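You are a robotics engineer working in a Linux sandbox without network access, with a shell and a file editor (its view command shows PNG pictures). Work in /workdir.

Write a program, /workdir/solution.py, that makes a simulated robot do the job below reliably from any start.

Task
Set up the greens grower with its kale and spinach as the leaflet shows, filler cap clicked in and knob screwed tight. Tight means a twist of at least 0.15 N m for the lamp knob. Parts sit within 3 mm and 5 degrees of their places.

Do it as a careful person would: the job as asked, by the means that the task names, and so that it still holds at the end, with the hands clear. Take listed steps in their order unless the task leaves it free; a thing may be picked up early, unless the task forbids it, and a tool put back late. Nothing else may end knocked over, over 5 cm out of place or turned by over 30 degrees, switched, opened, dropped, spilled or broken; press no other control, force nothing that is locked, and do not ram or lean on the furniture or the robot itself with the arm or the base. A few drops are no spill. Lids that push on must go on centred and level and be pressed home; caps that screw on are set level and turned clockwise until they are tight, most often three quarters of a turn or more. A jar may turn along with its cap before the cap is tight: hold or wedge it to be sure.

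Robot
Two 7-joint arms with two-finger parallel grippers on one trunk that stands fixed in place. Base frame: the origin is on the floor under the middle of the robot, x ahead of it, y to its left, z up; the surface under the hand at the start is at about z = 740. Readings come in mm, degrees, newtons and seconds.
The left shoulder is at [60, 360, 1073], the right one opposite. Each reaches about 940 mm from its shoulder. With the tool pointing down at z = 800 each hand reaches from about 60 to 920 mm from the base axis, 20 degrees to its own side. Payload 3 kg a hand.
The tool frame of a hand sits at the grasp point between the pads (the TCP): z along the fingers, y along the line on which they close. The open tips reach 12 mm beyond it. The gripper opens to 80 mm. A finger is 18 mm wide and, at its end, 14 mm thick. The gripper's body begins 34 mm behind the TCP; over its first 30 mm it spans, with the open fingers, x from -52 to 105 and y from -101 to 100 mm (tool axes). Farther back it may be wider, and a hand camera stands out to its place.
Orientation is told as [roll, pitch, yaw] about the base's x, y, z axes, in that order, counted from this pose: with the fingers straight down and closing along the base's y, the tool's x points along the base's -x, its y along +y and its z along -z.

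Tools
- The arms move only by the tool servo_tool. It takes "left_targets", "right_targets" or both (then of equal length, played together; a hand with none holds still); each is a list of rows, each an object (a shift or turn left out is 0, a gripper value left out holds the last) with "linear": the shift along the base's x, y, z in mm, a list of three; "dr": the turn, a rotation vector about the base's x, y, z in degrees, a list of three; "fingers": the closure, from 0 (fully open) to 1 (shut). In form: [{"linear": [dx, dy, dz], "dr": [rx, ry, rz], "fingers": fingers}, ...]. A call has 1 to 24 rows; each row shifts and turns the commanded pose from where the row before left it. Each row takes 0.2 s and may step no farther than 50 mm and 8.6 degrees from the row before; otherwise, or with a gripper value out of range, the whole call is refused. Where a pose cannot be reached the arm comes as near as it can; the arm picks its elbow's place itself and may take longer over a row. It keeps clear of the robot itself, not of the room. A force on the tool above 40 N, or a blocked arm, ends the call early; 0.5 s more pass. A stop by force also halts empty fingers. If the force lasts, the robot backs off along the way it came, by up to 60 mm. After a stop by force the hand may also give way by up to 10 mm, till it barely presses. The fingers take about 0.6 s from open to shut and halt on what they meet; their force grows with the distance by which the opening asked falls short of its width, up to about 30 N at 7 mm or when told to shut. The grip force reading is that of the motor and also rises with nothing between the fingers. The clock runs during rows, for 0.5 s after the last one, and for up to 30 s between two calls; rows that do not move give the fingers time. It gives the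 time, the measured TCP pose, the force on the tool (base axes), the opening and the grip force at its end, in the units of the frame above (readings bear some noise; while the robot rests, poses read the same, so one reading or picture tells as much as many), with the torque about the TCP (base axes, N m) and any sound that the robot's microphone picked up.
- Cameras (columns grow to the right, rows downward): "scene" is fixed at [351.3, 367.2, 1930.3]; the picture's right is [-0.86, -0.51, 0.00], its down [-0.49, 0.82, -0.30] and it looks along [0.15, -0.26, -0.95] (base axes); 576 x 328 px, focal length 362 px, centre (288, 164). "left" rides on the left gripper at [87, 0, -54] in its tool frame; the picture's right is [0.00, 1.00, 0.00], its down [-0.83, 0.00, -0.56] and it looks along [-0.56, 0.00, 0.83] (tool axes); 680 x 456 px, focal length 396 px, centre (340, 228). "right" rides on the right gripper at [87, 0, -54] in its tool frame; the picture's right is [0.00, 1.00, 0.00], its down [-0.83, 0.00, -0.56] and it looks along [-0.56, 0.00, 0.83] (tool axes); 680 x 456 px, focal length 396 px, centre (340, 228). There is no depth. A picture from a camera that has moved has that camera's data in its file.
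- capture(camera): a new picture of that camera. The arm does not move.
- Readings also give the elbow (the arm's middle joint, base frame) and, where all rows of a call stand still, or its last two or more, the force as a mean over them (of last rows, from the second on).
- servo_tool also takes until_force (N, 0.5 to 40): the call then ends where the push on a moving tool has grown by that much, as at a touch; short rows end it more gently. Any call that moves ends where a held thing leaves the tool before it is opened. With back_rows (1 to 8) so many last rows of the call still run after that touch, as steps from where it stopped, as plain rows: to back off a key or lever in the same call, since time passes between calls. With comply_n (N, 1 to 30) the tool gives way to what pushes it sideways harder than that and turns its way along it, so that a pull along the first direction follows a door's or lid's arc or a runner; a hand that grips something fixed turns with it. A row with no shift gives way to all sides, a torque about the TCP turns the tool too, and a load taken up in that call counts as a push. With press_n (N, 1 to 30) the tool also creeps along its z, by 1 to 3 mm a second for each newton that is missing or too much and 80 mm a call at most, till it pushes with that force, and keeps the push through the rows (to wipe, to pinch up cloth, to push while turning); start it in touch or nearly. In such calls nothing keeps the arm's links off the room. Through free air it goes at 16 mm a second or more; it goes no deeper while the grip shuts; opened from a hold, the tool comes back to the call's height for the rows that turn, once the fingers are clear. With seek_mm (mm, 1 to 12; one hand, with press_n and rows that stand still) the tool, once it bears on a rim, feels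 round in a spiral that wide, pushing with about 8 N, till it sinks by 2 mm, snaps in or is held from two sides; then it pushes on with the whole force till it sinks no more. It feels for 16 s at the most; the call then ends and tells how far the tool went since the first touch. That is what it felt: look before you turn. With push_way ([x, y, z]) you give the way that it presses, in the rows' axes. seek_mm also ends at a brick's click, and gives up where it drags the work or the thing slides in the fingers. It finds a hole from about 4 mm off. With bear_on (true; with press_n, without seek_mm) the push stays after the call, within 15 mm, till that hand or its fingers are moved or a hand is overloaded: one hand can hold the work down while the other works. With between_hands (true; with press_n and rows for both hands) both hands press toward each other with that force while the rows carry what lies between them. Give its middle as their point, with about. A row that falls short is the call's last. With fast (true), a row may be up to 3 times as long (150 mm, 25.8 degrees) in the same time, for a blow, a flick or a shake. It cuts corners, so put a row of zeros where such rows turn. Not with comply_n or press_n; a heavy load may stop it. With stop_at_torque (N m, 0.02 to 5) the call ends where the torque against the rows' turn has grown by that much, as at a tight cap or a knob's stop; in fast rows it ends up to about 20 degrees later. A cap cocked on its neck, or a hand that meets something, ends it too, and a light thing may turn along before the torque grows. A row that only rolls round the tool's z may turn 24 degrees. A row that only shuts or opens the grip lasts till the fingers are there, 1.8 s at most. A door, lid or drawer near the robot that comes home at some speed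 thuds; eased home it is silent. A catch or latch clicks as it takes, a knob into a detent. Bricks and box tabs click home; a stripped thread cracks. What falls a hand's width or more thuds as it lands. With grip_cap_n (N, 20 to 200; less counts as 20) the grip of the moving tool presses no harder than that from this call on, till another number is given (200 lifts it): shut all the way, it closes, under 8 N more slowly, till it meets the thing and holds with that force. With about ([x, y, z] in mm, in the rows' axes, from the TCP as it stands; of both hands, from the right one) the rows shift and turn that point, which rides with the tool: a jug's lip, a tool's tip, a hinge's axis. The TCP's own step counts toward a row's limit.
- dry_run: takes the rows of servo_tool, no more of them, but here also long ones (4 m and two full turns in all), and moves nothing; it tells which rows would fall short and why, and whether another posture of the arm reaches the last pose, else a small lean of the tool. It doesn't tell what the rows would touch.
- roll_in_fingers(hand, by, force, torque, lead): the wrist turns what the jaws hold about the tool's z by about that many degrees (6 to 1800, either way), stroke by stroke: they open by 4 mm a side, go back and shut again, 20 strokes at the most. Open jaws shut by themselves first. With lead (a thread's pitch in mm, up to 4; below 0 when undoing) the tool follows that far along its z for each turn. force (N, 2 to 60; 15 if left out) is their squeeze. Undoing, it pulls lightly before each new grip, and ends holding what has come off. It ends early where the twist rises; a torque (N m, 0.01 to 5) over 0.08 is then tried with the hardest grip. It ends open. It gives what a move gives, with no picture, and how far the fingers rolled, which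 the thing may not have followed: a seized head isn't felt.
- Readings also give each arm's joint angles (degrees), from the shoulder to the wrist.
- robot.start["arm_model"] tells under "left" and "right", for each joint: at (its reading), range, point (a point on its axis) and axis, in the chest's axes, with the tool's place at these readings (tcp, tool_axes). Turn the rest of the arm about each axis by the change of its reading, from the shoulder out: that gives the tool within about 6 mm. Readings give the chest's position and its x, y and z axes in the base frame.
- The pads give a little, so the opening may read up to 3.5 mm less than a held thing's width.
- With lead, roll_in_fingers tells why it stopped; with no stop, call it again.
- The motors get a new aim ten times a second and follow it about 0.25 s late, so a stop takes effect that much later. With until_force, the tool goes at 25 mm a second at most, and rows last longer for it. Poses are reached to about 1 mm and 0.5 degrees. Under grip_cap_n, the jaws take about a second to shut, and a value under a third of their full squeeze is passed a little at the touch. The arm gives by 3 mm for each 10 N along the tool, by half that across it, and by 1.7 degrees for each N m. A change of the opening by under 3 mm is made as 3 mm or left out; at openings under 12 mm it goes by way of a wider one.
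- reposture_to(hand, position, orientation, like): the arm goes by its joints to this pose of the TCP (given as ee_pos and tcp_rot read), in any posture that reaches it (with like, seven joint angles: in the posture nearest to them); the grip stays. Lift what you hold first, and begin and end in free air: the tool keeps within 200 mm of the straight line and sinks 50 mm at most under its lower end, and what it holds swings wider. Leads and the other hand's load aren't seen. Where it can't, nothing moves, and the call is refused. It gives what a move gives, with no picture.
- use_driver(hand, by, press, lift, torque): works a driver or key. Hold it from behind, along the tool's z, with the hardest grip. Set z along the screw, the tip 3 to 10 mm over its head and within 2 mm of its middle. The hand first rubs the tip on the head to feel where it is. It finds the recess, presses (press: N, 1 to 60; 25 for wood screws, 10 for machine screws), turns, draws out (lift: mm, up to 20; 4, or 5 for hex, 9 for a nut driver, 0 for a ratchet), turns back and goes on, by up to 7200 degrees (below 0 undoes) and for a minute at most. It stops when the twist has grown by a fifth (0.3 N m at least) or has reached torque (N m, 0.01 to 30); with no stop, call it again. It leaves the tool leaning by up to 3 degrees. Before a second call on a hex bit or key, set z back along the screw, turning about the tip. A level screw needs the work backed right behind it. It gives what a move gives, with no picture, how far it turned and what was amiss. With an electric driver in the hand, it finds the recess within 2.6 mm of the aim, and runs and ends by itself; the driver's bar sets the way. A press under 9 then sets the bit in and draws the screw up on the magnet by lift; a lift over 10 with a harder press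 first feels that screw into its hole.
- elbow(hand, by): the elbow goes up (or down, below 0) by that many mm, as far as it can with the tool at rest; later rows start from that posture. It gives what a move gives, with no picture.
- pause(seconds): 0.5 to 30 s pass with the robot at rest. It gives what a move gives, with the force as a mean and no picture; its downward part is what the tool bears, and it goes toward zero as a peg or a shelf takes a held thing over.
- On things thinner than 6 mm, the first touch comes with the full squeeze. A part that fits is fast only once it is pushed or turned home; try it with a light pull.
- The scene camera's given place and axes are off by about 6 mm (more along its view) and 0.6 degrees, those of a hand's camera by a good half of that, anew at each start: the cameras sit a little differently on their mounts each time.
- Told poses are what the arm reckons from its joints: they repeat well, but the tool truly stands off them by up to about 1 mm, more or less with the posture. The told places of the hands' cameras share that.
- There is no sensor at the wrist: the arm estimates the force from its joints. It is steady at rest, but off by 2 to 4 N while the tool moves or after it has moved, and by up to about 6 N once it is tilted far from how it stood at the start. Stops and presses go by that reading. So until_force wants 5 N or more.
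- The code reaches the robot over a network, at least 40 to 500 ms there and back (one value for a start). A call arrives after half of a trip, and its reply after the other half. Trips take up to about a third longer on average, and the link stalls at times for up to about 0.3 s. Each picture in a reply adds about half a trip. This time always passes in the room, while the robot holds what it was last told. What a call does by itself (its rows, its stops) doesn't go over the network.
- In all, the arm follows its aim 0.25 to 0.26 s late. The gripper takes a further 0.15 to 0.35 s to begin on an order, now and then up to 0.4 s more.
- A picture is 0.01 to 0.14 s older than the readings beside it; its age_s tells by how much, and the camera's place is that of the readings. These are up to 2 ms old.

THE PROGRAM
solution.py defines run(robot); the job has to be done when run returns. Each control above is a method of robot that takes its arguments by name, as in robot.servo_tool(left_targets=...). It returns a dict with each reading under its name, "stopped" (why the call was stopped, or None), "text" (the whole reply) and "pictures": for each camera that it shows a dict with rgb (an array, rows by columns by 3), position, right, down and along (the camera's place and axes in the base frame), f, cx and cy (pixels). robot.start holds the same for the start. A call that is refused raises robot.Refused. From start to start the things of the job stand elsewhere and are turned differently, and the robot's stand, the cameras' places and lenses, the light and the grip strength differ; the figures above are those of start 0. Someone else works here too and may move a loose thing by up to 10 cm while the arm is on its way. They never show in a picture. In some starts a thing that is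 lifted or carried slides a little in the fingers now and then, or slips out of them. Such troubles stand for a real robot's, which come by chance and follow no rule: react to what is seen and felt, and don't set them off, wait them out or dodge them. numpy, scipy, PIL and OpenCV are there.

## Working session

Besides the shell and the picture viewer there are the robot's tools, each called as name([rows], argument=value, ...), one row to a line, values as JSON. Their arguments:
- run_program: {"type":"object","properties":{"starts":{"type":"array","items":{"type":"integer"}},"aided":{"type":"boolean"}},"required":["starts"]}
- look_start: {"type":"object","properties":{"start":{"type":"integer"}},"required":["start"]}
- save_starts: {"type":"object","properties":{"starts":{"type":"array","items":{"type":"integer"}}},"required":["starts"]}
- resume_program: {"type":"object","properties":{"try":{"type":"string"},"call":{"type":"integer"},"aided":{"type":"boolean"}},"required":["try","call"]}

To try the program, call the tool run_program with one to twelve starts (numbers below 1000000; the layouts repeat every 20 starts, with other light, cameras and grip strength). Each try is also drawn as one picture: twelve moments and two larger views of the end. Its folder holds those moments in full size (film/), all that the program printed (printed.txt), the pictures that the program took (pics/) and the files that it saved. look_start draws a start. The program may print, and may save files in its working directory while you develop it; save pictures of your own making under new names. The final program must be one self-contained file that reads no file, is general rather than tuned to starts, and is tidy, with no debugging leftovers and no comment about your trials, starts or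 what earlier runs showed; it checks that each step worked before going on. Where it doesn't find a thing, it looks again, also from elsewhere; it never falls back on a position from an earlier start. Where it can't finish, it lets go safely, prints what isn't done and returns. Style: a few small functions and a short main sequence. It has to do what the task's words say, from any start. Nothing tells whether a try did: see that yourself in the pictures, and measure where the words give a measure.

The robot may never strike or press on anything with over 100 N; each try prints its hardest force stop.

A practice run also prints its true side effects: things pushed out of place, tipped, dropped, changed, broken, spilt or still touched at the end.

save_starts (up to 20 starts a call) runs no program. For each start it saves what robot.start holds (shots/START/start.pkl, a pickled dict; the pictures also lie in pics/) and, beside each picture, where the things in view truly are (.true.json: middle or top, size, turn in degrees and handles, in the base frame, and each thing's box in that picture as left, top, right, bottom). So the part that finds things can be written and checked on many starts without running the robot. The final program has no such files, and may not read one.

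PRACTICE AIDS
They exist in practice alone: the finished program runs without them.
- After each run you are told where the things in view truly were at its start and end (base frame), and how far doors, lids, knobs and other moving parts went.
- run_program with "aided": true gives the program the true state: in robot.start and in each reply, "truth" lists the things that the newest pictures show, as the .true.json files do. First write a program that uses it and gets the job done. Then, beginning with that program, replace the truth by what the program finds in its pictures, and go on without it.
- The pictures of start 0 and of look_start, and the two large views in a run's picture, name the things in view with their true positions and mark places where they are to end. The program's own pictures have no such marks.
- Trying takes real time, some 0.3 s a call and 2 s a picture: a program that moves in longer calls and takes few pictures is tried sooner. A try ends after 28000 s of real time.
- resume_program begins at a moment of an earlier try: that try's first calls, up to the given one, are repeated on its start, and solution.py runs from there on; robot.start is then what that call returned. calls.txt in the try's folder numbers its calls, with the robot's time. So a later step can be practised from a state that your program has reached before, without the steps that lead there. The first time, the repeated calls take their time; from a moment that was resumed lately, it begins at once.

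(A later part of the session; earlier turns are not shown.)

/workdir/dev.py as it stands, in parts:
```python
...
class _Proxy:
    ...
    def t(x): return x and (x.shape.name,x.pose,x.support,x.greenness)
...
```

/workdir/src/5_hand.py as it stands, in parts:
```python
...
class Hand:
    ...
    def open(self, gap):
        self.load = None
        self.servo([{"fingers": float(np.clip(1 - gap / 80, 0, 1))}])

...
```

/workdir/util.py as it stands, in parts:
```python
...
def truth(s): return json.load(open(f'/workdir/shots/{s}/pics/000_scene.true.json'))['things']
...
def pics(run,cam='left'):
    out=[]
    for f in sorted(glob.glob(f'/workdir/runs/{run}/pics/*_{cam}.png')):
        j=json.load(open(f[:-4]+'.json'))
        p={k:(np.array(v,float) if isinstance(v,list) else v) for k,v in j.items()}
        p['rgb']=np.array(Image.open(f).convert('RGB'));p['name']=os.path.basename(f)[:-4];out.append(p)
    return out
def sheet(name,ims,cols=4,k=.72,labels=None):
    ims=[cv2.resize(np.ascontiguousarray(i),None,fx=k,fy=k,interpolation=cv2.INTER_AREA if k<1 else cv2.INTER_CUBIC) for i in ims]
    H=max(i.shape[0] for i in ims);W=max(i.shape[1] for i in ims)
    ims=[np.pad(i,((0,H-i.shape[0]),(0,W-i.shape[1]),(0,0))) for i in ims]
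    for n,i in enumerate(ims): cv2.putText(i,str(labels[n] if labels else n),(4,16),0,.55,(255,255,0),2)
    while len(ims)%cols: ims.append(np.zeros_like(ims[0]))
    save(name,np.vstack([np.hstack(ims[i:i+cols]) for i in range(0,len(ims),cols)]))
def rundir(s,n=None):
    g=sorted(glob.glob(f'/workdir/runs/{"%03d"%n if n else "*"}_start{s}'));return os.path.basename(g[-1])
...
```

```bash
cd /workdir && cat src/7_handling.py
```

```text
# ---------------------------------------------------------------- taking and putting down

@dataclass
class Grip:
    top: tuple            # where the tool's centre goes when it comes from above, in the part's frame
    side: tuple = None    # the same for the part lying with its x down
    yaws: tuple = (0,)    # 0 closes along the part's y
    force: float = 200


GRIPS = {
    TANK: Grip((0, -58, 58)), DECK: Grip((0, -34, 14), yaws=(0, 180)), LAMP: Grip((0, 0, 25.5), yaws=(0, 180)),
    PUMP: Grip((0, 0, 35), (-4, 0, 22), yaws=(90,)), POST: Grip((0, 0, 152), (-2.5, 0, 128)),
    BASKET: Grip((0, 0, 56), (-3, 0, 42)), PLUG: Grip((0, 0, 49), (-4, 0, 41), force=20),
    DOME: Grip((0, 0, 16), (-2, 0, 14), force=20), GAUGE: Grip((0, 0, 70), (-6, 0, 64)),
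    CAP: Grip((0, 0, 21.5), (-2, 0, 19)), KNOB: Grip((0, 0, 17), (-2, 0, 15))}
SLACK = 10     # how much wider than a part the fingers open


@dataclass
class Plan:
    cost: float = np.inf
    thing: Thing = None
    start: np.ndarray = None     # the thing's pose, turned to suit the grasp
    grasp: np.ndarray = None     # the tool in the thing's frame
    goal: np.ndarray = None      # the thing's pose at the end
    short: float = 0             # how far above the goal the fingers have to let go


def alike(shape, T, round_turns=36):
    """The poses that look the same as T."""
    return [T @ pose(yaw=a) for a in np.arange(0, 360, 360 / (shape.turns or round_turns))]


def width_at(shape, grasp):
    """How wide the shape is between the fingers."""
    x, y, z = apply(inv(grasp), shape.skin).T
    return 2 * abs(y[(abs(x) < 7) & (abs(y) < 40) & (abs(z) < 10)]).max()


def ways_to_hold(thing):
    """The thing's like poses, and grasps in its frame with how awkward they are."""
    grip, shape = GRIPS[thing.shape], thing.shape
    if thing.lying and grip.side:
        under = heading(-thing.pose[2, :3])
        side = pose(yaw=round(under / 90) * 90 if shape.turns else under) @ pose(*grip.side)
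        starts = [thing.pose]
        grasps = [(side @ pose(pitch=-lean) @ pose(yaw=yaw) @ DOWN, lean - 56)
                  for lean in (56, 62, 68, 78, 88) for yaw in (0, 180)]
    else:
        starts = alike(shape, thing.pose)
        grasps = [(shifted(pose(*grip.top, yaw=yaw, pitch=lean), UP * rise) @ DOWN, 3 * abs(lean))
                  for lean, rise in ((0, 0), (14, 1.5), (-14, 1.5), (26, 2.5), (-26, 2.5)) for yaw in grip.yaws]
    return starts, [pair for pair in grasps if shape.distance(apply(pair[0], HAND_SKIN)).min() > 5]


def plan(hand, thing, goals, shorts=(0,), level=False):
    """The handiest way to take the thing to one of the goals; with level, only with the tool upright."""
    best = Plan()
    starts, grasps = ways_to_hold(thing)
    for grasp, awkward in grasps:
        if awkward >= best.cost or level and grasp[2, 2] > -0.99:
            break
        gap = width_at(thing.shape, grasp) + SLACK
        take = awkward + hand.costs([T @ grasp for T in starts], gap, thing)
        for short in shorts:
            if take.min() + short < best.cost:
                put = short + hand.costs([shifted(T, UP * short) @ grasp for T in goals], gap, thing,
                                         Thing(thing.shape, inv(grasp)))
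                if take.min() + put.min() < best.cost:
                    best = Plan(take.min() + put.min(), thing, starts[take.argmin()], grasp,
                                goals[put.argmin()], short)
    return best


def see_part(hand, thing):
    """Measures a loose thing from close by; one that isn't there is struck off."""
    view, wobble = hand.look(), 0.2 if tilt(thing.pose) < 3 else 2
    fit([thing], [view], (4, 4, 0.6, wobble, wobble, 4), hand.scene.things, reaches=(12, 8, 5, 3, 2))
    if thing.support < 0.45 or merit(thing, [view]) < 0.2:
        hand.scene.loose = [t for t in hand.scene.loose if t is not thing]
        raise Mishap(f"the {thing.shape.name} is not where it was")
    if thing.shape is PLUG:
        before, thing.greenness = thing.greenness, greenness(thing, [view]) + thing.greenness / 4
        if before * thing.greenness < 0:
            raise Mishap("the plug is of the other kind")


def release(hand):
    hand.open(hand.width + SLACK)


def seize(hand, thing, grasp):
    """Comes down on the thing, looking at it on the way, and shuts the fingers on it."""
    over = shifted(thing.pose @ grasp, UP * 60)
    hand.travel(over)
    hand.width = width_at(thing.shape, grasp)
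    release(hand)
    hand.go(over)
    see_part(hand, thing)
    hand.go(shifted(thing.pose @ grasp, UP * 30))
    hand.go(thing.pose @ grasp, step=6, until_force=8)
    hand.shut(GRIPS[thing.shape].force)
    if not hand.holds:
        release(hand)
        raise Mishap(f"the fingers missed the {thing.shape.name}")


def pick(hand, way):
    thing = way.thing
    thing.pose = way.start
    seize(hand, thing, way.grasp)
    held = inv(hand.pose) @ thing.pose
    held[1, 3] -= apply(held, way.grasp[:3, 3])[1]
    hand.scene.loose.remove(thing)
    hand.load, hand.source = Thing(thing.shape, held, greenness=thing.greenness), thing.pose
    hand.lift(30, step=12)


def see_load(hand, views):
    """Measures how the load sits in the fingers, in which it may have slid."""
    shape, tool, tries = hand.load.shape, hand.pose, []
    droop = 2 if shape in (DECK, LAMP) else 0.5
    for slid, turned in [(0, 0), *itertools.product((0, 4, 8), (0, -8, 8))]:
        load = Thing(shape, shifted(tool @ pose(pitch=turned) @ hand.load.pose, -UP * slid))
        doubt = (3, 1, 3, droop, 5, 1) if tries else (1.5, 1, len(views) ** 2 * 0.3, droop, 0.5, 0.7)
        fit([load], views, doubt, hand.scene.grower, reaches=(12, 8, 5, 3, 2), axes=tool[:3, :3])
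        tries.append(load)
        if tries[0].support > 0.7:
            break
    load = max(tries, key=lambda one: one.support)
    if load.support < max(0.65, tries[0].support + 0.2):
        load = tries[0]
    else:
        note("SLID", shape.name, apply(inv(tool), load.middle) - hand.load.middle, turn_between(hand.load.pose, inv(tool) @ load.pose))
    if load.support > 0.4:
        hand.load.pose = inv(tool) @ load.pose
    return Thing(shape, tool @ hand.load.pose)


def tool_for(hand, goal):
    """The tool pose that puts the load at the goal."""
    return goal @ inv(hand.load.pose)


def put_down(hand, goal):
    hand.travel(tool_for(hand, goal))
    if tilt(hand.load.pose) > 150:
        see_load(hand, [hand.look()])
    hand.go(shifted(tool_for(hand, goal), UP * 25))
    hand.move(shifted(tool_for(hand, goal), -UP), step=4, until_force=5)
    hand.scene.loose.append(Thing(hand.load.shape, goal, greenness=hand.load.greenness))
    release(hand)
    hand.lift(40, step=15)


def set_aside(hand, thing, owner, lean):
    """Lays the thing, at that lean, on a roomy spot where its owner takes it easily; tells whether it could."""
    room = np.minimum(room_in(hand.scene.bare(thing)), thing.shape.size / 2 + 90)
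    handy = room - abs(length(MAP - owner.shoulder[:2]) - 560) / 5 - length(MAP - thing.middle[:2]) / 50
    handy[(room < thing.shape.size / 2 + 25) | (length(MAP - hand.shoulder[:2]) > 760)] = -np.inf
    spot = MAP[np.unravel_index(handy.argmax(), handy.shape)]
    rest = resting(thing.shape, lean, heading(-thing.pose[2, :3]) * thing.lying, TABLE)
    yaws = heading(owner.shoulder[:2] - spot) + (np.arange(-60, 61, 20) if lean else np.arange(0, 360, 20))
    way = plan(hand, thing, [pose(*spot, yaw=yaw) @ rest for yaw in yaws])
    if np.isinf(handy.max()) or np.isinf(way.cost):
        return False
    note("aside", thing.shape.name, lean, spot)
    pick(hand, way)
    put_down(hand, way.goal)
    return True


def make_way(hand, other, thing):
    """Lays the thing, or else a neighbour that hems it in, somewhere better."""
    def lean_of(one):
        return max(one.shape.leans) * one.lying

    if thing.lying and thing.shape not in (GAUGE, POST) and set_aside(hand, thing, hand, 0):
        return
    near = [t for t in hand.scene.loose if t.lying or t.shape is not GAUGE]
    near = sorted(near, key=lambda t: length(t.middle - thing.middle))[:4]
    if any(set_aside(hand, t, hand, lean_of(t)) for t in near if length(t.middle - thing.middle) < 80):
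        return
    hand.park()
    if not set_aside(other, thing, hand, lean_of(thing)):
        raise Mishap(f"there is no way to take the {thing.shape.name}")
```

```bash
cd /workdir && cat src/8_job.py; cat dev.py; cat dv.py; cat resume.sh sm.sh lg.sh ed.py
```

```text
# ---------------------------------------------------------------- bringing the tank within reach

def strain(scene, hands, poses):
    """How hard it is for the arms to reach the seats at each of the tank's poses."""
    seats = [(*xy, 0) for xy in (*BASKET_HOLES, GAUGE_HOLE, FILLER_HOLE, PUMP_FRAME, SOCKET)]
    seats = np.array([apply(T, seats)[:, :2] for T in poses])
    left, right = (length(seats - hand.shoulder[:2]) for hand in hands)
    excess = [right.max(1) - 770, right[:, -1] - 745, left[:, -2:].max(1) - 745,
              400 - np.minimum(left[:, -2:].min(1), right.min(1)), 120 - room_in(~scene.leaflet)[cells(seats)].min(1)]
    return [1, 2, 2, 2, 2] @ np.maximum(excess, 0)


def better_spots(scene, hands):
    """The poses to which the tank can slide to be easier to work on, best first."""
    tank = scene.base
    bare, outline = scene.bare(tank), TANK.skin[TANK.skin[:, 2] < 1][::3]
    room = room_in(bare) - room_in(~bare)

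    def slid(x, y, turn):
        return shifted(pose(yaw=turn) @ shifted(tank.pose, -tank.middle), tank.middle + [x, y, 0])

    moves = grid_in((-320, -260, -40), (60, 160, 40), 10)
    gain = (strain(scene, hands, [tank.pose]) - strain(scene, hands, [slid(*move) for move in moves])
            - 15 - length(moves * [1, 1, 3]) / 15)
    for move in moves[np.argsort(-gain)[:(gain > 0).sum()]]:
        gaps = [room[cells(apply(slid(*move * part), outline))].min() for part in np.linspace(0, 1, 9)]
        if min(gaps) >= min(gaps[0], 10) - 2 and gaps[-1] > 8:
            yield slid(*move)


def slide_tank(left, right):
    """Slides the empty tank by one of its walls to where the arms work better; tells whether it did."""
    scene, tank = left.scene, left.scene.base
    walls = [(0, -58, 0), (-40, 58, 0), (40, 58, 0), (-128, 0, 90), (128, 0, 90)]
    grasps = [pose(x, y, 58, yaw=yaw + flip, pitch=lean) @ DOWN
              for x, y, yaw in walls for flip in (0, 180) for lean in (0, 15, -15)]
    for goal in itertools.islice(better_spots(scene, (left, right)), 20):
        way = (inv(tank.pose) @ goal)[:3, 3]
        cost = sum(left.costs([T @ grasp for grasp in grasps], 4 + SLACK, tank) for T in (tank.pose, goal))
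        cost += [abs(np.cross(grasp[:3, 3], way)[2]) / length(way) + 2 * (180 - tilt(grasp)) for grasp in grasps]
        if cost.min() < np.inf:
            grasp = grasps[cost.argmin()]
            note("slide", way.round(), turn_between(tank.pose, goal).round(), grasp[:3, 3])
            seize(left, tank, grasp)
            left.move(goal @ grasp, step=10)
            tank.pose = left.aim @ inv(grasp)
            release(left)
            left.lift(40, step=15)
            return True
    return False


def bring_near(left, right):
    for _ in range(4):
        try:
            if not slide_tank(left, right):
                return
        except Mishap as mishap:
            note("MISHAP", mishap)
        left.scene.chart(find_grower(left))


# ---------------------------------------------------------------- fitting the parts

@dataclass
class Seat:
    shape: Shape
    on: Shape                # the part that takes it
    place: np.ndarray        # its pose in that part's frame
    depth: float             # how far it goes in
    shorts: tuple = (0,)     # from how far above its place it may slide in by itself
    leaves: int = 0          # 1 for spinach, -1 for kale
    grips: float = 0         # how far above its place its snap or thread begins

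    @property
    def name(self):
        return ("", "spinach ", "kale ")[self.leaves] + self.shape.name


STEPS = [
    Seat(PUMP, TANK, pose(*PUMP_FRAME, 7), 8),
    Seat(DECK, TANK, pose(z=75), 8),
    *(Seat(BASKET, DECK, pose(*xy, -40), 40, (0, 12, 20)) for xy in BASKET_HOLES),
    *(Seat(PLUG, DECK, pose(*xy, -36), 48, (14, 20, 27), int(np.sign(xy[0]))) for xy in BASKET_HOLES),
    *(Seat(DOME, DECK, pose(*xy, 3), 10) for xy in BASKET_HOLES),
    Seat(GAUGE, DECK, pose(*GAUGE_HOLE, -56), 56, (0, 12)),
    Seat(CAP, DECK, pose(*FILLER_HOLE, -7.3), 7.3, grips=3),
    Seat(POST, TANK, pose(*SOCKET, 20), 42),
    Seat(LAMP, POST, pose(z=170), 35),
    Seat(KNOB, POST, pose(z=194), 11, grips=10)]


def choose(hand, seat):
    """The best plan for one of the loose parts that fit the seat, and those parts."""
    scene = hand.scene
    parts = [t for t in scene.loose if t.shape is seat.shape and t.greenness * seat.leaves >= 0]
    if not parts:
        raise Mishap(f"no {seat.name} is in sight")
    goals = alike(seat.shape, scene.fitted(seat.on).pose @ seat.place, 18)
    plans = [plan(hand, part, goals, seat.shorts, seat.shape is KNOB) for part in parts]
    note("plan", seat.name, [round(min(p.cost, 9999)) for p in plans])
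    return min(plans, key=lambda p: p.cost), parts


def feel_home(hand, seat, home, short):
    """Lowers the load into its seat, feeling round for the hole if need be; tells whether it is in."""
    def left_over():
        note("depth", seat.name, (hand.pose[:3, 3] - home[:3, 3]).round(2))
        return hand.pose[2, 3] - home[2, 3] - short

    hand.go(shifted(home, UP * (seat.depth + 4)), step=10)
    hand.move(shifted(home, UP * (short or -4)), step=4 if seat.depth > 20 else 2, until_force=6)
    if left_over() > seat.grips + 2.5 and seat.shape is not PLUG:
        hand.press(8, seek_mm=4)
    return left_over() < seat.grips + 3


def click_in(hand):
    for force in (26, 30):
        if not re.search("snap|click", hand.heard):
            hand.press(force, 2)
    if not re.search("snap|click", hand.heard):
        raise Mishap("the filler cap did not click in")


def screw_tight(hand):
    hand.load = None
    for _ in range(3):
        stopped = hand.call(hand.robot.roll_in_fingers, hand=hand.side, by=1200, force=25, torque=0.22, lead=1.0)
        hand.aim = hand.pose
        hand.look()
        if stopped:
            break


def observe(hand, other, seat):
    """Measures the load and, where it is in view, its seat."""
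    scene, sideways = hand.scene, tilt(hand.load.pose) < 150
    host = scene.fitted(seat.on)
    views = watch(other, hand, (host.pose @ seat.place)[:3, 3] + UP * seat.depth) if sideways else [hand.look()]
    if not views:
        return
    load = see_load(hand, views)
    if seat.shape is not DECK and not see_grower(scene, views, 3, load):
        raise Mishap("the grower is not where it was")
    if host is not scene.base:
        see_fitted(scene, host, views, load)


def insert(hand, other, seat, way):
    """Sets the load into its seat and lets go."""
    host = hand.scene.fitted(seat.on)
    place = inv(host.pose) @ way.goal

    def home():
        return tool_for(hand, host.pose @ place)

    hand.travel(shifted(home(), UP * (seat.depth + 30)))
    if tilt(hand.load.pose) > 150:
        observe(hand, other, seat)
    for _ in range(3):
        hand.go(shifted(home(), UP * (seat.depth + 22)))
        observe(hand, other, seat)
        hand.heard = ""
        if feel_home(hand, seat, home(), way.short):
            break
        hand.lift(seat.depth + 8, step=10)
    else:
        raise Mishap(f"the {seat.name} does not go in")
    if seat.shape is CAP:
        click_in(hand)
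    if seat.shape is KNOB:
        screw_tight(hand)
    release(hand)
    hand.lift(50, step=20)


def seated(scene, seat, views):
    """Tells whether the views show a part in the seat, and if so adds it to the grower."""
    due = scene.fitted(seat.on).pose @ seat.place
    part = Thing(seat.shape, due)
    if seat.shape is PLUG:
        face = grid_in((-7, -7, 50), (7, 7, 50), 2)
        shares = [colour_share(part, views, colour, face) for colour in ("soil", "green", "purple")]
        note("plant", np.round(shares, 2))
        good = sum(shares) > 0.4
    else:
        fit([part], views, (3, 3, 3, 4, 4, 4), scene.grower, reaches=(10, 7, 5, 3, 2))
        off, askew = length(part.middle - apply(due, seat.shape.middle)), tilt(inv(due) @ part.pose)
        note("seated", seat.name, round(off, 2), round(askew, 1), round(part.support, 2), round(colour_share(part, views), 2))
        good = part.support > 0.5 and off < 2.8 and askew < 4.5
    if good:
        scene.grower.append(part if seat.shape is POST else Thing(seat.shape, due))
    return good


def recover(hand, seat):
    """Puts back what the hand holds and looks everything over again; tells whether the seat is filled."""
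    if hand.load:
        put_down(hand, hand.source)
    views = find_grower(hand)
    if seated(hand.scene, seat, views):
        return True
    take_stock(hand, views)
    return False


def install(hand, other, seat):
    """Fits one part, with new attempts after a mishap."""
    scene, trouble = hand.scene, None
    for _ in range(7):
        try:
            other.park()
            if trouble and recover(hand, seat):
                return
            trouble = None
            if seat.shape in (DECK, POST):
                see_fitted(scene, scene.fitted(TANK), find_grower(hand))
            way, parts = choose(hand, seat)
            if np.isinf(way.cost):
                make_way(hand, other, parts[0])
                continue
            pick(hand, way)
            insert(hand, other, seat, way)
            if tilt(hand.aim) > 150 and seated(scene, seat, [hand.look()]):
                return
            raise Mishap(f"the {seat.name} is not seen in its place")
        except Mishap as mishap:
            trouble = mishap
            note("MISHAP", mishap)
    raise trouble or Mishap(f"there is no way to take the {seat.name}")


def prepare(left, right):
    right.park()
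    survey_left(left)
    bring_near(left, right)
    left.park()
    survey_right(right)


def withdraw(hand):
    """Lays down what the hand still holds and takes the hand away."""
    try:
        if hand.load:
            put_down(hand, hand.source)
        hand.park()
    except Mishap as mishap:
        print(f"The {hand.side} hand could not be withdrawn: {mishap}.")


def assemble(left, right, todo):
    while todo:
        hands = (left, right) if todo[0].shape in KIT["left"] else (right, left)
        install(*hands, todo[0])
        todo.pop(0)


def run(robot):
    scene, todo = Scene(), list(STEPS)
    left, right = Hand(robot, "left", scene), Hand(robot, "right", scene)
    try:
        prepare(left, right)
        assemble(left, right, todo)
    except Mishap as mishap:
        print(f"Stopped, as {mishap}. Not fitted: {', '.join(seat.name for seat in todo)}.")
    withdraw(right)
    withdraw(left)


# ======== development hooks
import pickle as _pk, traceback as _tb, time as _time
_LOG=open('log.txt','w');_N=[0];_VIEWS=[];_T=[0];_PIC=[0]
def note(*a): print('%.0f'%_T[0],*a,file=_LOG,flush=True)
class _Proxy:
    def __init__(s,r): s.r=r;s.start=r.start;s.Refused=r.Refused
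    def __getattr__(s,n):
        def f(**k):
            _N[0]+=1
            try: rep=getattr(s.r,n)(**k)
            except s.r.Refused as e: note('   #%d REFUSED'%_N[0],n,e);raise
            _T[0]=rep.get('time_s',_T[0])
            if n=='capture':
                _PIC[0]=rep['pictures'][k['camera']];note('   #%d capture'%_N[0],k['camera']);return rep
            h=k.get('hand') or k.get('camera') or ('left' if 'left_targets' in k else 'right')
            rows=k.get(h+'_targets');d={a:b for a,b in k.items() if a not in(h+'_targets','hand','like','position','orientation','push_way')}
            if rows: d['n']=len(rows);d['d']=np.sum([r.get('linear',[0,0,0]) for r in rows],0).round(1).tolist()
            if rows and 'fingers' in rows[0]: d['f']=round(rows[0]['fingers'],2)
            extra=[l for l in rep['text'].split('\n') if l.strip() and not l.startswith(('left_','right_','time_s','chest','left joints','right joints'))]
            note('   #%d'%_N[0],n[:5],h[0],d,rep[h+'_ee_pos'],rep[h+'_tcp_rot'],'F',rep[h+'_wrist_force'],'g',rep[h+'_finger_gap'],rep[h+'_finger_force'],('STOP '+str(rep['stopped']).split('; the commanded')[0].replace('the force on the tool changed by as much as was asked','force').replace('stopped in ','')) if rep['stopped'] else '',' / '.join(l for l in extra if not l.startswith('stopped in'))[:500] if n!='capture' else '')
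            return rep
        return f
_look=Hand.look
def _look2(self):
    v=_look(self);v.n=_N[0];v.side=self.side;v.gap=self.gap;v.tool=self.pose
    _VIEWS.append(dict(n=v.n,side=v.side,pic={k:x for k,x in _PIC[0].items() if k!='rgb'},tool=v.tool,gap=v.gap,mount=self.mount.copy(),fits=[]));return v
Hand.look=_look2
_fit=fit
def fit(things,views,doubt,others=(),*a,**k):
    before=[t.pose.copy() for t in things];_fit(things,views,doubt,others,*a,**k)
    if len(views)<=2 and _DEPTH[0]==0 and things:
        A=k.get('axes',np.eye(3))
        for t,b in zip(things,before):
            note('  fit',t.shape.name,[v.n for v in views],'d',((t.middle-apply(b,t.shape.middle))@A).round(2),(turn_between(b,t.pose)@A).round(1),'sup %.2f'%t.support)
            for v in views:
                for r in _VIEWS:
                    if r['n']==v.n: r['fits'].append(dict(name=t.shape.name,before=b,after=t.pose.copy(),doubt=doubt,axes=A,others=[(o.shape.name,o.pose.copy()) for o in others if o is not t]))
_DEPTH=[0];_find=find
def find(*a,**k):
    _DEPTH[0]+=1
    try: return _find(*a,**k)
    finally: _DEPTH[0]-=1
_SH={s.name:s for s in (TANK,DECK,LAMP,POST,PUMP,BASKET,PLUG,DOME,GAUGE,CAP,KNOB)}
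import io as _io,zlib as _z,base64 as _b
def _dump(h):
    def t(x): return x and (x.shape.name,x.pose,x.support,x.greenness)
    sc=h[0].scene
    return dict(loose=[t(x) for x in sc.loose],grower=[t(x) for x in sc.grower],maps={k:v for k,v in sc.__dict__.items() if k not in('loose','grower')},
        hands={x.side:{k:(v if k!='reply' else {a:b for a,b in v.items() if a!='pictures'}) for k,v in x.__dict__.items() if k not in('robot','scene','load')} for x in h})
_install=install
def install(hand,other,seat):
    k=[s is seat for s in STEPS].index(True);d=_dump((hand,other));d['k']=k;d['n']=_N[0]
    note('STEP',k,seat.name,'after call',_N[0])
    open('state%02d.z'%k,'wb').write(_z.compress(_pk.dumps(d)))
    return _install(hand,other,seat)
def _resume(robot):
    d=_pk.loads(_z.decompress(_b.b64decode(_STATE)));_N[0]=d['n'];sc=Scene();sc.__dict__.update(d['maps'])
    sc.loose,sc.grower=([Thing(_SH[x[0]],*x[1:]) for x in d[k]] for k in('loose','grower'));H=[]
    for side in('left','right'):
        h=Hand.__new__(Hand);h.__dict__.update(d['hands'][side]);h.robot=robot;h.scene=sc;h.load=None;H.append(h)
    try: assemble(*H,list(STEPS[d['k']:_UPTO]))
    except Mishap as m: print('stopped',m)
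    withdraw(H[1]);withdraw(H[0])
_run=run;_STATE=None;_UPTO=99
def run(robot):
    try: (_resume if _STATE else _run)(_Proxy(robot))
    except Exception as e: note(_tb.format_exc());print('EXC',repr(e)[:150])
    finally:
        _pk.dump(_VIEWS,open('views.pkl','wb'))
import glob as _g,time
note=print
for _f in sorted(_g.glob('/workdir/src/[1-9]*.py')): exec(compile(open(_f).read(),_f,'exec'))
from util import *
DOWN=np.diag([-1.,1,-1,1])
def mkviews(s,cam,P=None,run=None,gap=80):
    run=run or rundir(s,6 if s<32 else 7)
    try: st=pickle.load(open(f'/workdir/runs/{run}/start.pkl','rb'))
    except: st=load(s)
    mount=np.zeros(6)
    T=pose(*st[cam+'_ee_pos'],*st[cam+'_tcp_rot'])@DOWN
    rel=inv(View(st['pictures'][cam],mount,T,80).told)@T
    out=[]
    for p in P or survey(s,cam):
        out.append(View(p,mount,View(p,mount,T,gap).told@rel,gap))
    return out
NAMES={'grower tank':TANK,'water pump':PUMP,'planting deck':DECK,'net basket':BASKET,'kale plug':PLUG,'spinach plug':PLUG,'clear dome':DOME,'water gauge':GAUGE,'lamp hood':LAMP,'filler cap':CAP}
def draw(view,things,k=2,others=()):
    im=cv2.resize(view.rgb.astype(np.uint8),None,fx=k,fy=k,interpolation=cv2.INTER_CUBIC)
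    for t in things:
        X,n,tn=visible_edges(t,view,others)
        if not len(X): continue
        uv=view.project(X);d=edge_offsets(view,uv,n,tn,2)
        for u,e in zip(uv,d): cv2.circle(im,tuple(np.round(((u+.5)*k-.5)*4).astype(int)),4,(0,255,0) if abs(e)<1.2 else (255,0,0),-1,cv2.LINE_AA,2)
    return im
SHAPES={s.name:s for s in (TANK,DECK,LAMP,POST,PUMP,BASKET,PLUG,DOME,GAUGE,CAP,KNOB)}
def recs(run):
    run=glob.glob(f'/workdir/runs/{run}*')[0] if not run.startswith('/') else run
    R={r['n']:r for r in pickle.load(open(run+'/views.pkl','rb'))}
    files=[f for f in sorted(glob.glob(run+'/pics/*.png'),key=lambda f:int(os.path.basename(f).split('_')[0])) if not os.path.basename(f).startswith('000_') and 'scene' not in f]
    for r,f in zip(list(R.values())[::-1],files[::-1]): r['file']=f
    return R
def view_of(r,mount=None):
    p=dict(r['pic']);p['rgb']=np.array(Image.open(r['file']).convert('RGB'))
    v=View(p,r['mount'].copy() if mount is None else mount,r['tool'],r['gap']);v.n=r['n'];return v
def show(run,ns,k=1.5,cols=2,which='after',crop=None,name='a'):
    R=recs(run);ims=[]
    for n in ns:
        r=R[n];v=view_of(r)
        im=cv2.resize(v.rgb.astype(np.uint8),None,fx=k,fy=k,interpolation=cv2.INTER_CUBIC)
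        for f in r['fits']:
            t=Thing(SHAPES[f['name']],f[which]);X,nn,tn=visible_edges(t,v,[Thing(SHAPES[a],b) for a,b in f['others']])
            if not len(X): continue
            uv=v.project(X);d=edge_offsets(v,uv,nn,tn,2)
            for u,e in zip(uv,d): cv2.circle(im,tuple(np.round(((u+.5)*k-.5)*4).astype(int)),4,(0,255,0) if abs(e)<1.2 else (255,0,0),-1,cv2.LINE_AA,2)
        if crop: im=im[int(crop[1]*k):int(crop[3]*k),int(crop[0]*k):int(crop[2]*k)]
        ims.append(im)
    sheet(name,ims,cols,1,ns)
def measure(make,p0,poses,viewsets,doubt,pdoubt=1.,others=None,reaches=(5,3,2,2),W=30):
    """Fits shape parameters; poses[i] is seen in viewsets[i]."""
    p=np.array(p0,float);poses=[T.copy() for T in poses];n=len(poses);m=len(p)
    dd=np.r_[np.tile(doubt,n),np.broadcast_to(pdoubt,m)].astype(float);drift=np.zeros(len(dd))
    for reach in reaches:
        sh=make(*p);alt=[make(*(p+.05*np.eye(m)[j])) for j in range(m)];O=[];S=[]
        for i,(T,V) in enumerate(zip(poses,viewsets)):
            for v in V:
                oth=others[i] if others else ()
                t=Thing(sh,T);off,bt,bc=edge_equations(t,v,oth,reach)
                if not len(off): continue
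                X,N,_=visible_edges(t,v,oth);uv=v.project(X);rows=np.zeros((len(off),len(dd)));rows[:,6*i:6*i+6]=bt
                for j,a in enumerate(alt):
                    X2,N2,_=visible_edges(Thing(a,T),v,oth)
                    if not len(X2): continue
                    u2=v.project(X2);k=(length(uv[:,None]-u2[None])+20*length(N[:,None]-N2[None])).argmin(1)
                    g=((u2[k]-uv)*N).sum(1)/.05;g[(length(u2[k]-uv)>2)|(abs(g)>12)]=0;rows[:,6*n+j]=g
                O.append(off);S.append(rows)
        O=np.concatenate(O);S=np.vstack(S);good=~np.isnan(O);O=O[good];S=S[good];step=np.zeros(len(dd))
        for _ in range(6):
            Wt=.2*S.T/(1+((O-S@step)/(reach/3))**2);step=np.linalg.solve(Wt@S+np.diag(dd**-2),Wt@O-drift/dd**2)
        drift+=step;p+=step[6*n:]
        for i in range(n):
            c=Thing(sh,poses[i]).middle;poses[i]=shifted(motion(step[6*i:6*i+6])@shifted(poses[i],-c),c)
    print('params',p.round(2),'med res %.2f'%np.median(abs(O-S@step)),len(O));return p,poses
def state(run,k):
    import zlib
    d=pickle.loads(zlib.decompress(open(glob.glob(f'/workdir/runs/{run}*')[0]+'/state%02d.z'%k,'rb').read()));sc=Scene();sc.__dict__.update(d['maps'])
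    sc.loose,sc.grower=([Thing(SHAPES[x[0]],*x[1:]) for x in d[q]] for q in('loose','grower'));H=[]
    for side in('left','right'):
        h=Hand.__new__(Hand);h.__dict__.update(d['hands'][side]);h.scene=sc;h.load=None;H.append(h)
    return sc,*H
#!/bin/bash
# usage: resume.sh RUN step [upto]
cd /workdir; ./build.sh; d=$(ls -d runs/$1*|head -1); f=$d/state$(printf %02d $2).z
echo "_STATE='$(base64 -w0 $f)';_UPTO=${3:-99}" >> solution.py; grep "STEP $2 " $d/log.txt; basename $d
#!/bin/bash
# compact summary of runs
for d in /workdir/runs/$1*; do echo "== $(basename $d) $(tail -1 $d/calls.txt|cut -c1-16) step $(grep STEP $d/log.txt|tail -1|cut -d' ' -f3)"; awk '{if($2~/^#/){n=$2}; if($0~/MISHAP|SLID|REFUSED|aside|Error|slide |thud|limit|crack/){$1=n;print}}' $d/log.txt | sed 's/; the commanded.*//;s/stopped in row//;s/{.*STOP//' | cut -c1-${2:-130} | head -${3:-14}; done
#!/bin/bash
# usage: lg.sh run from to
f=$(ls -d /workdir/runs/$1*|head -1)/log.txt
awk -v a=${2:-0} -v b=${3:-99999} '{if($2~/^#/){n=substr($2,2)+0}; if(n>=a&&n<=b)print}' $f | grep -v capture | sed "s/'grip_cap_n'/cap/;s/'until_force'/until/;s/'//g;s/, /,/g;s/  */ /g;s/: /:/g" | cut -c1-${4:-260}
def sub(path,*pairs):
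    path='/workdir/src/'+path if '/' not in path else path
    s=open(path).read()
    for a,b in pairs:
        if isinstance(a,tuple):
            i=s.index(a[0]);j=s.index(a[1],i) if a[1] else len(s);s=s[:i]+b+s[j:]
        else:
            assert s.count(a)==1,(path,a,s.count(a));s=s.replace(a,b)
    open(path,'w').write(s)
```

```bash
cd /workdir && ls runs | tail -40; ls runs/013_start44 | head -50; cat util.py | head -80; cat runs/013_start44/printed.txt | head
```

```text
002_start0
003_start0
004_start17
005_start17
006_start20
006_start21
006_start22
006_start23
006_start24
006_start25
006_start26
006_start27
006_start28
006_start29
006_start30
006_start31
007_start32
007_start33
007_start34
007_start35
007_start36
007_start37
007_start38
007_start39
008_start0
009_start0
010_start0
011_start41
011_start43
011_start44
012_start41
012_start43
012_start44
013_start44
013_start49
013_start50
013_start61
calls.txt
film
film.png
log.txt
pics
printed.txt
solution.py
state00.z
state01.z
state02.z
state03.z
state04.z
state05.z
state06.z
state07.z
state08.z
state09.z
state10.z
state11.z
state12.z
state13.z
state14.z
state15.z
state16.z
state17.z
state18.z
views.pkl
import pickle,json,numpy as np,cv2
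from PIL import Image
def load(s): return pickle.load(open(f'/workdir/shots/{s}/start.pkl','rb'))
def truth(s): return json.load(open(f'/workdir/shots/{s}/pics/000_scene.true.json'))['things']
def save(name,img,k=1):
    if k!=1: img=cv2.resize(img,None,fx=k,fy=k,interpolation=cv2.INTER_CUBIC)
    Image.fromarray(img).save(f'/workdir/v/{name}.png')
import glob,os
def pics(run,cam='left'):
    out=[]
    for f in sorted(glob.glob(f'/workdir/runs/{run}/pics/*_{cam}.png')):
        j=json.load(open(f[:-4]+'.json'))
        p={k:(np.array(v,float) if isinstance(v,list) else v) for k,v in j.items()}
        p['rgb']=np.array(Image.open(f).convert('RGB'));p['name']=os.path.basename(f)[:-4];out.append(p)
    return out
def sheet(name,ims,cols=4,k=.72,labels=None):
    ims=[cv2.resize(np.ascontiguousarray(i),None,fx=k,fy=k,interpolation=cv2.INTER_AREA if k<1 else cv2.INTER_CUBIC) for i in ims]
    H=max(i.shape[0] for i in ims);W=max(i.shape[1] for i in ims)
    ims=[np.pad(i,((0,H-i.shape[0]),(0,W-i.shape[1]),(0,0))) for i in ims]
    for n,i in enumerate(ims): cv2.putText(i,str(labels[n] if labels else n),(4,16),0,.55,(255,255,0),2)
    while len(ims)%cols: ims.append(np.zeros_like(ims[0]))
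    save(name,np.vstack([np.hstack(ims[i:i+cols]) for i in range(0,len(ims),cols)]))
def rundir(s,n=None):
    g=sorted(glob.glob(f'/workdir/runs/{"%03d"%n if n else "*"}_start{s}'));return os.path.basename(g[-1])
def survey(s,cam): return pics(rundir(s,6 if s<32 else 7),cam)[1:]
```

View /workdir/start0/pics/000_scene.png

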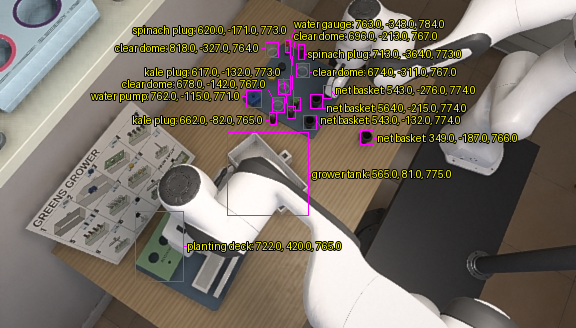

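```bash
cd /workdir && ls v | head -60; ls runs/006_start20/pics | head -30; python3 -c "
from dv import *
import json
for s in (20,21,22):
    print([ (t.get('name'), t.get('middle') or t.get('top')) for t in truth(s)][:30] if os.path.exists(f'/workdir/shots/{s}') else None)
"; ls shots
```

```text
a.png
a20.png
a22.png
a30.png
a31.png
all_left.png
all_right.png
b.png
calleft.png
calright.png
l0.png
leaf.png
leaf0.png
leafz.png
r0.png
scenes0.png
scenes1.png
000_left.json
000_left.png
000_right.json
000_right.png
000_scene.json
000_scene.png
003_right.json
003_right.png
006_right.json
006_right.png
008_right.json
008_right.png
011_right.json
011_right.png
015_left.json
015_left.png
017_left.json
017_left.png
020_left.json
020_left.png
022_left.json
022_left.png
None
None
None
0
1
10
11
12
13
14
15
16
17
18
19
2
3
4
5
6
7
8
9
```

View /workdir/runs/013_start44/film.png

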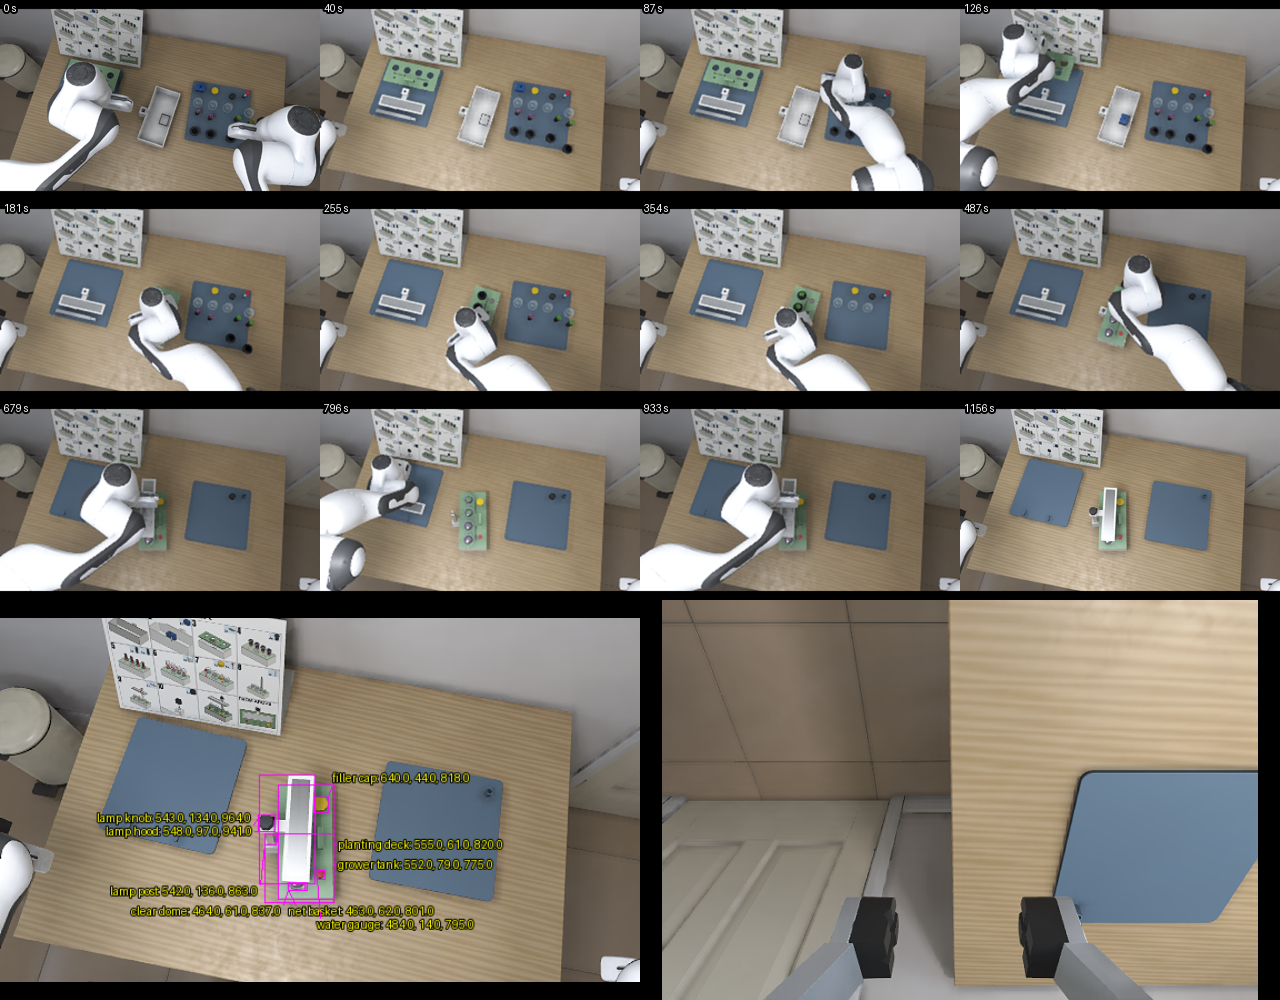

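View /workdir/v/leaf.png

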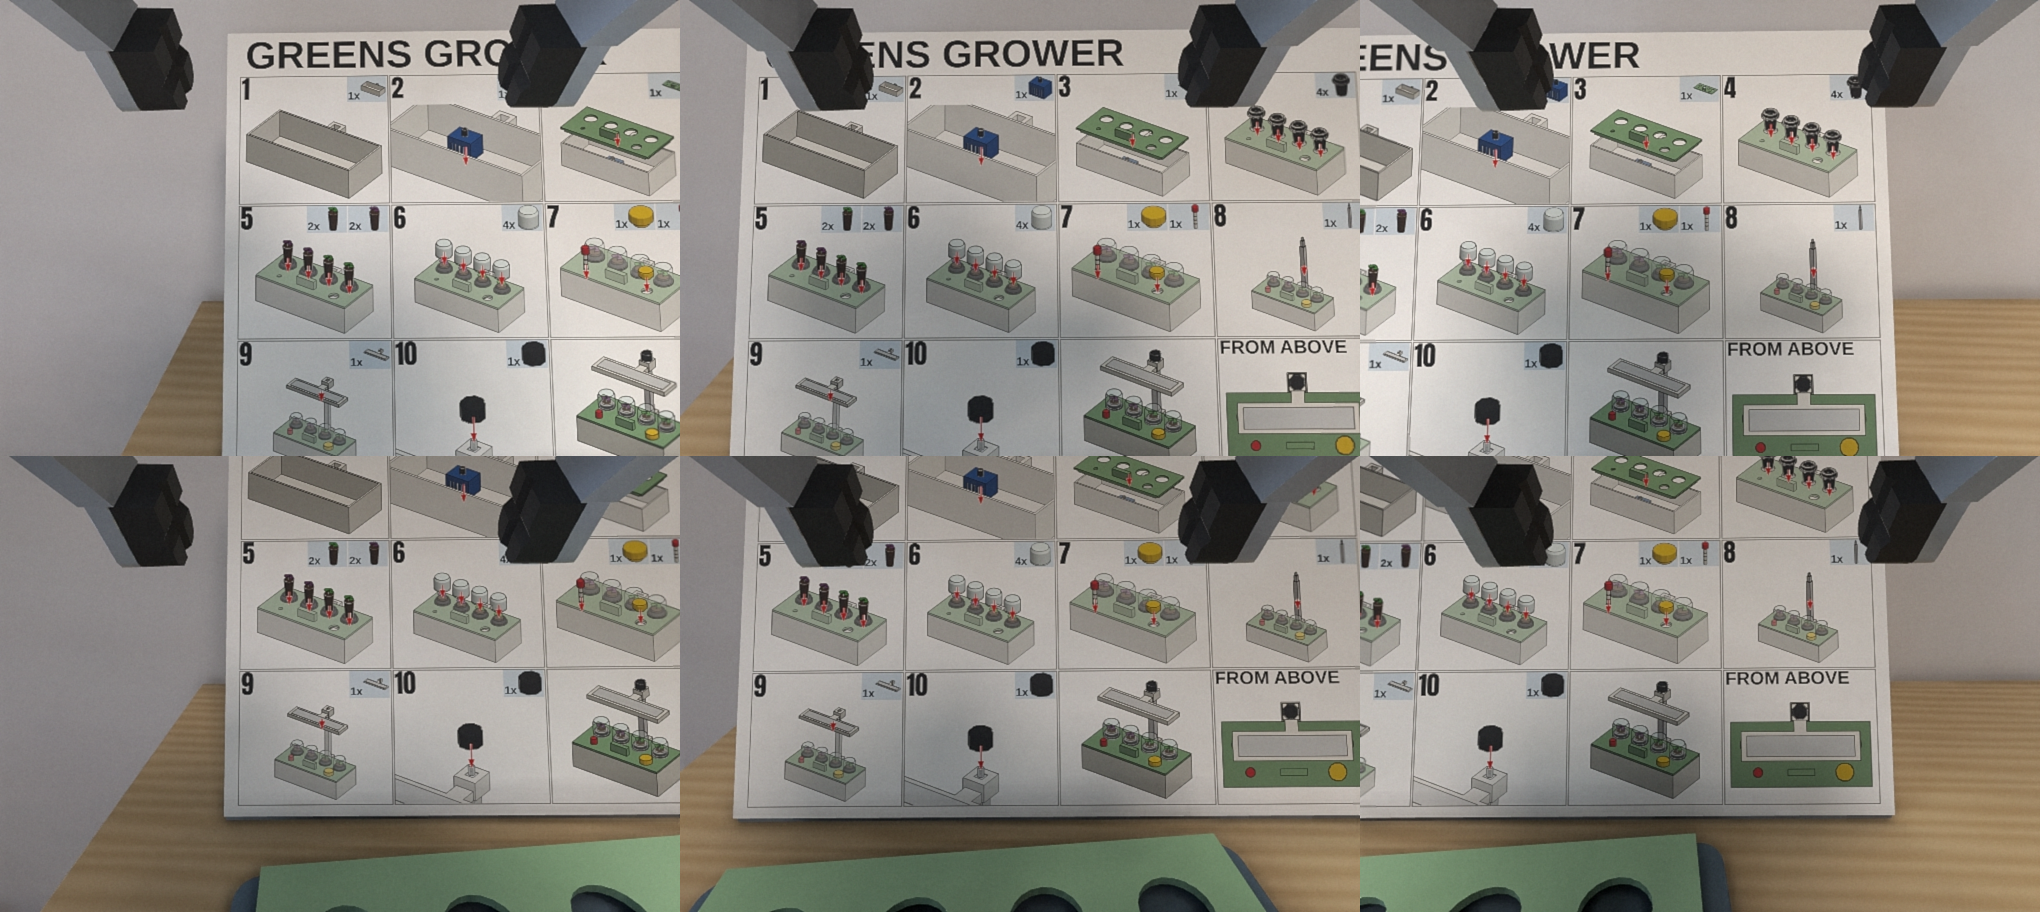

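View /workdir/v/leafz.png

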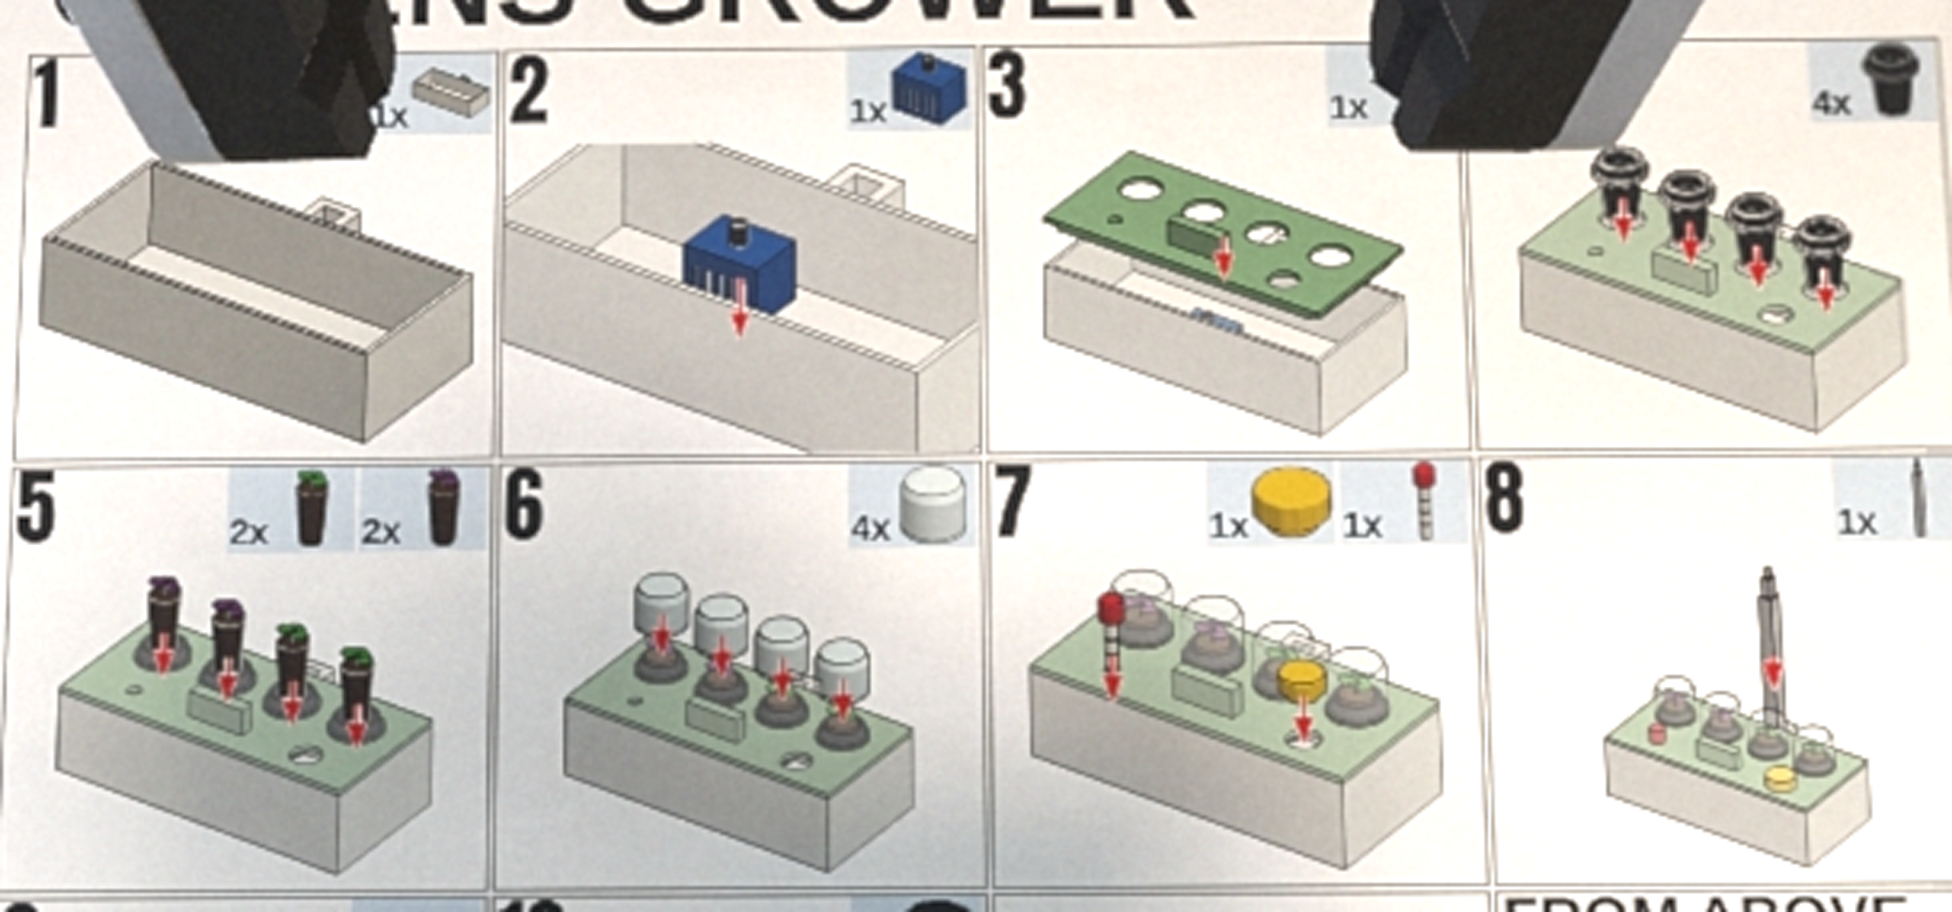

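```bash
cd /workdir && cat > lf.py <<'E'
from util import *
ref=np.array(Image.open('v/leaf.png').convert('RGB'))[0:456,680:1360]
sift=cv2.SIFT_create();k0,d0=sift.detectAndCompute(cv2.cvtColor(ref,cv2.COLOR_RGB2GRAY),None);ims=[]
for s in range(20,40):
    best=(0,None)
    for p in pics(rundir(s,6 if s<32 else 7),'left'):
        im=cv2.resize(p['rgb'],None,fx=2,fy=2,interpolation=cv2.INTER_CUBIC)
        k,d=sift.detectAndCompute(cv2.cvtColor(im,cv2.COLOR_RGB2GRAY),None)
        m=[a for a,b in cv2.BFMatcher().knnMatch(d0,d,k=2) if a.distance<.8*b.distance]
        if len(m)<10: continue
        H,inl=cv2.findHomography(np.float32([k[a.trainIdx].pt for a in m]),np.float32([k0[a.queryIdx].pt for a in m]),cv2.RANSAC,3)
        if H is None: continue
        w=cv2.warpPerspective(im,H,(680,456))[205:340,70:225]
        sc=inl.sum()*(w.max(2)>0).mean()**4
        if sc>best[0]: best=(sc,w)
    ims.append(best[1] if best[1] is not None else np.zeros((135,155,3),np.uint8))
sheet('a',ims,7,1.5)
E
python3 lf.py
```

```text
(no output)
```

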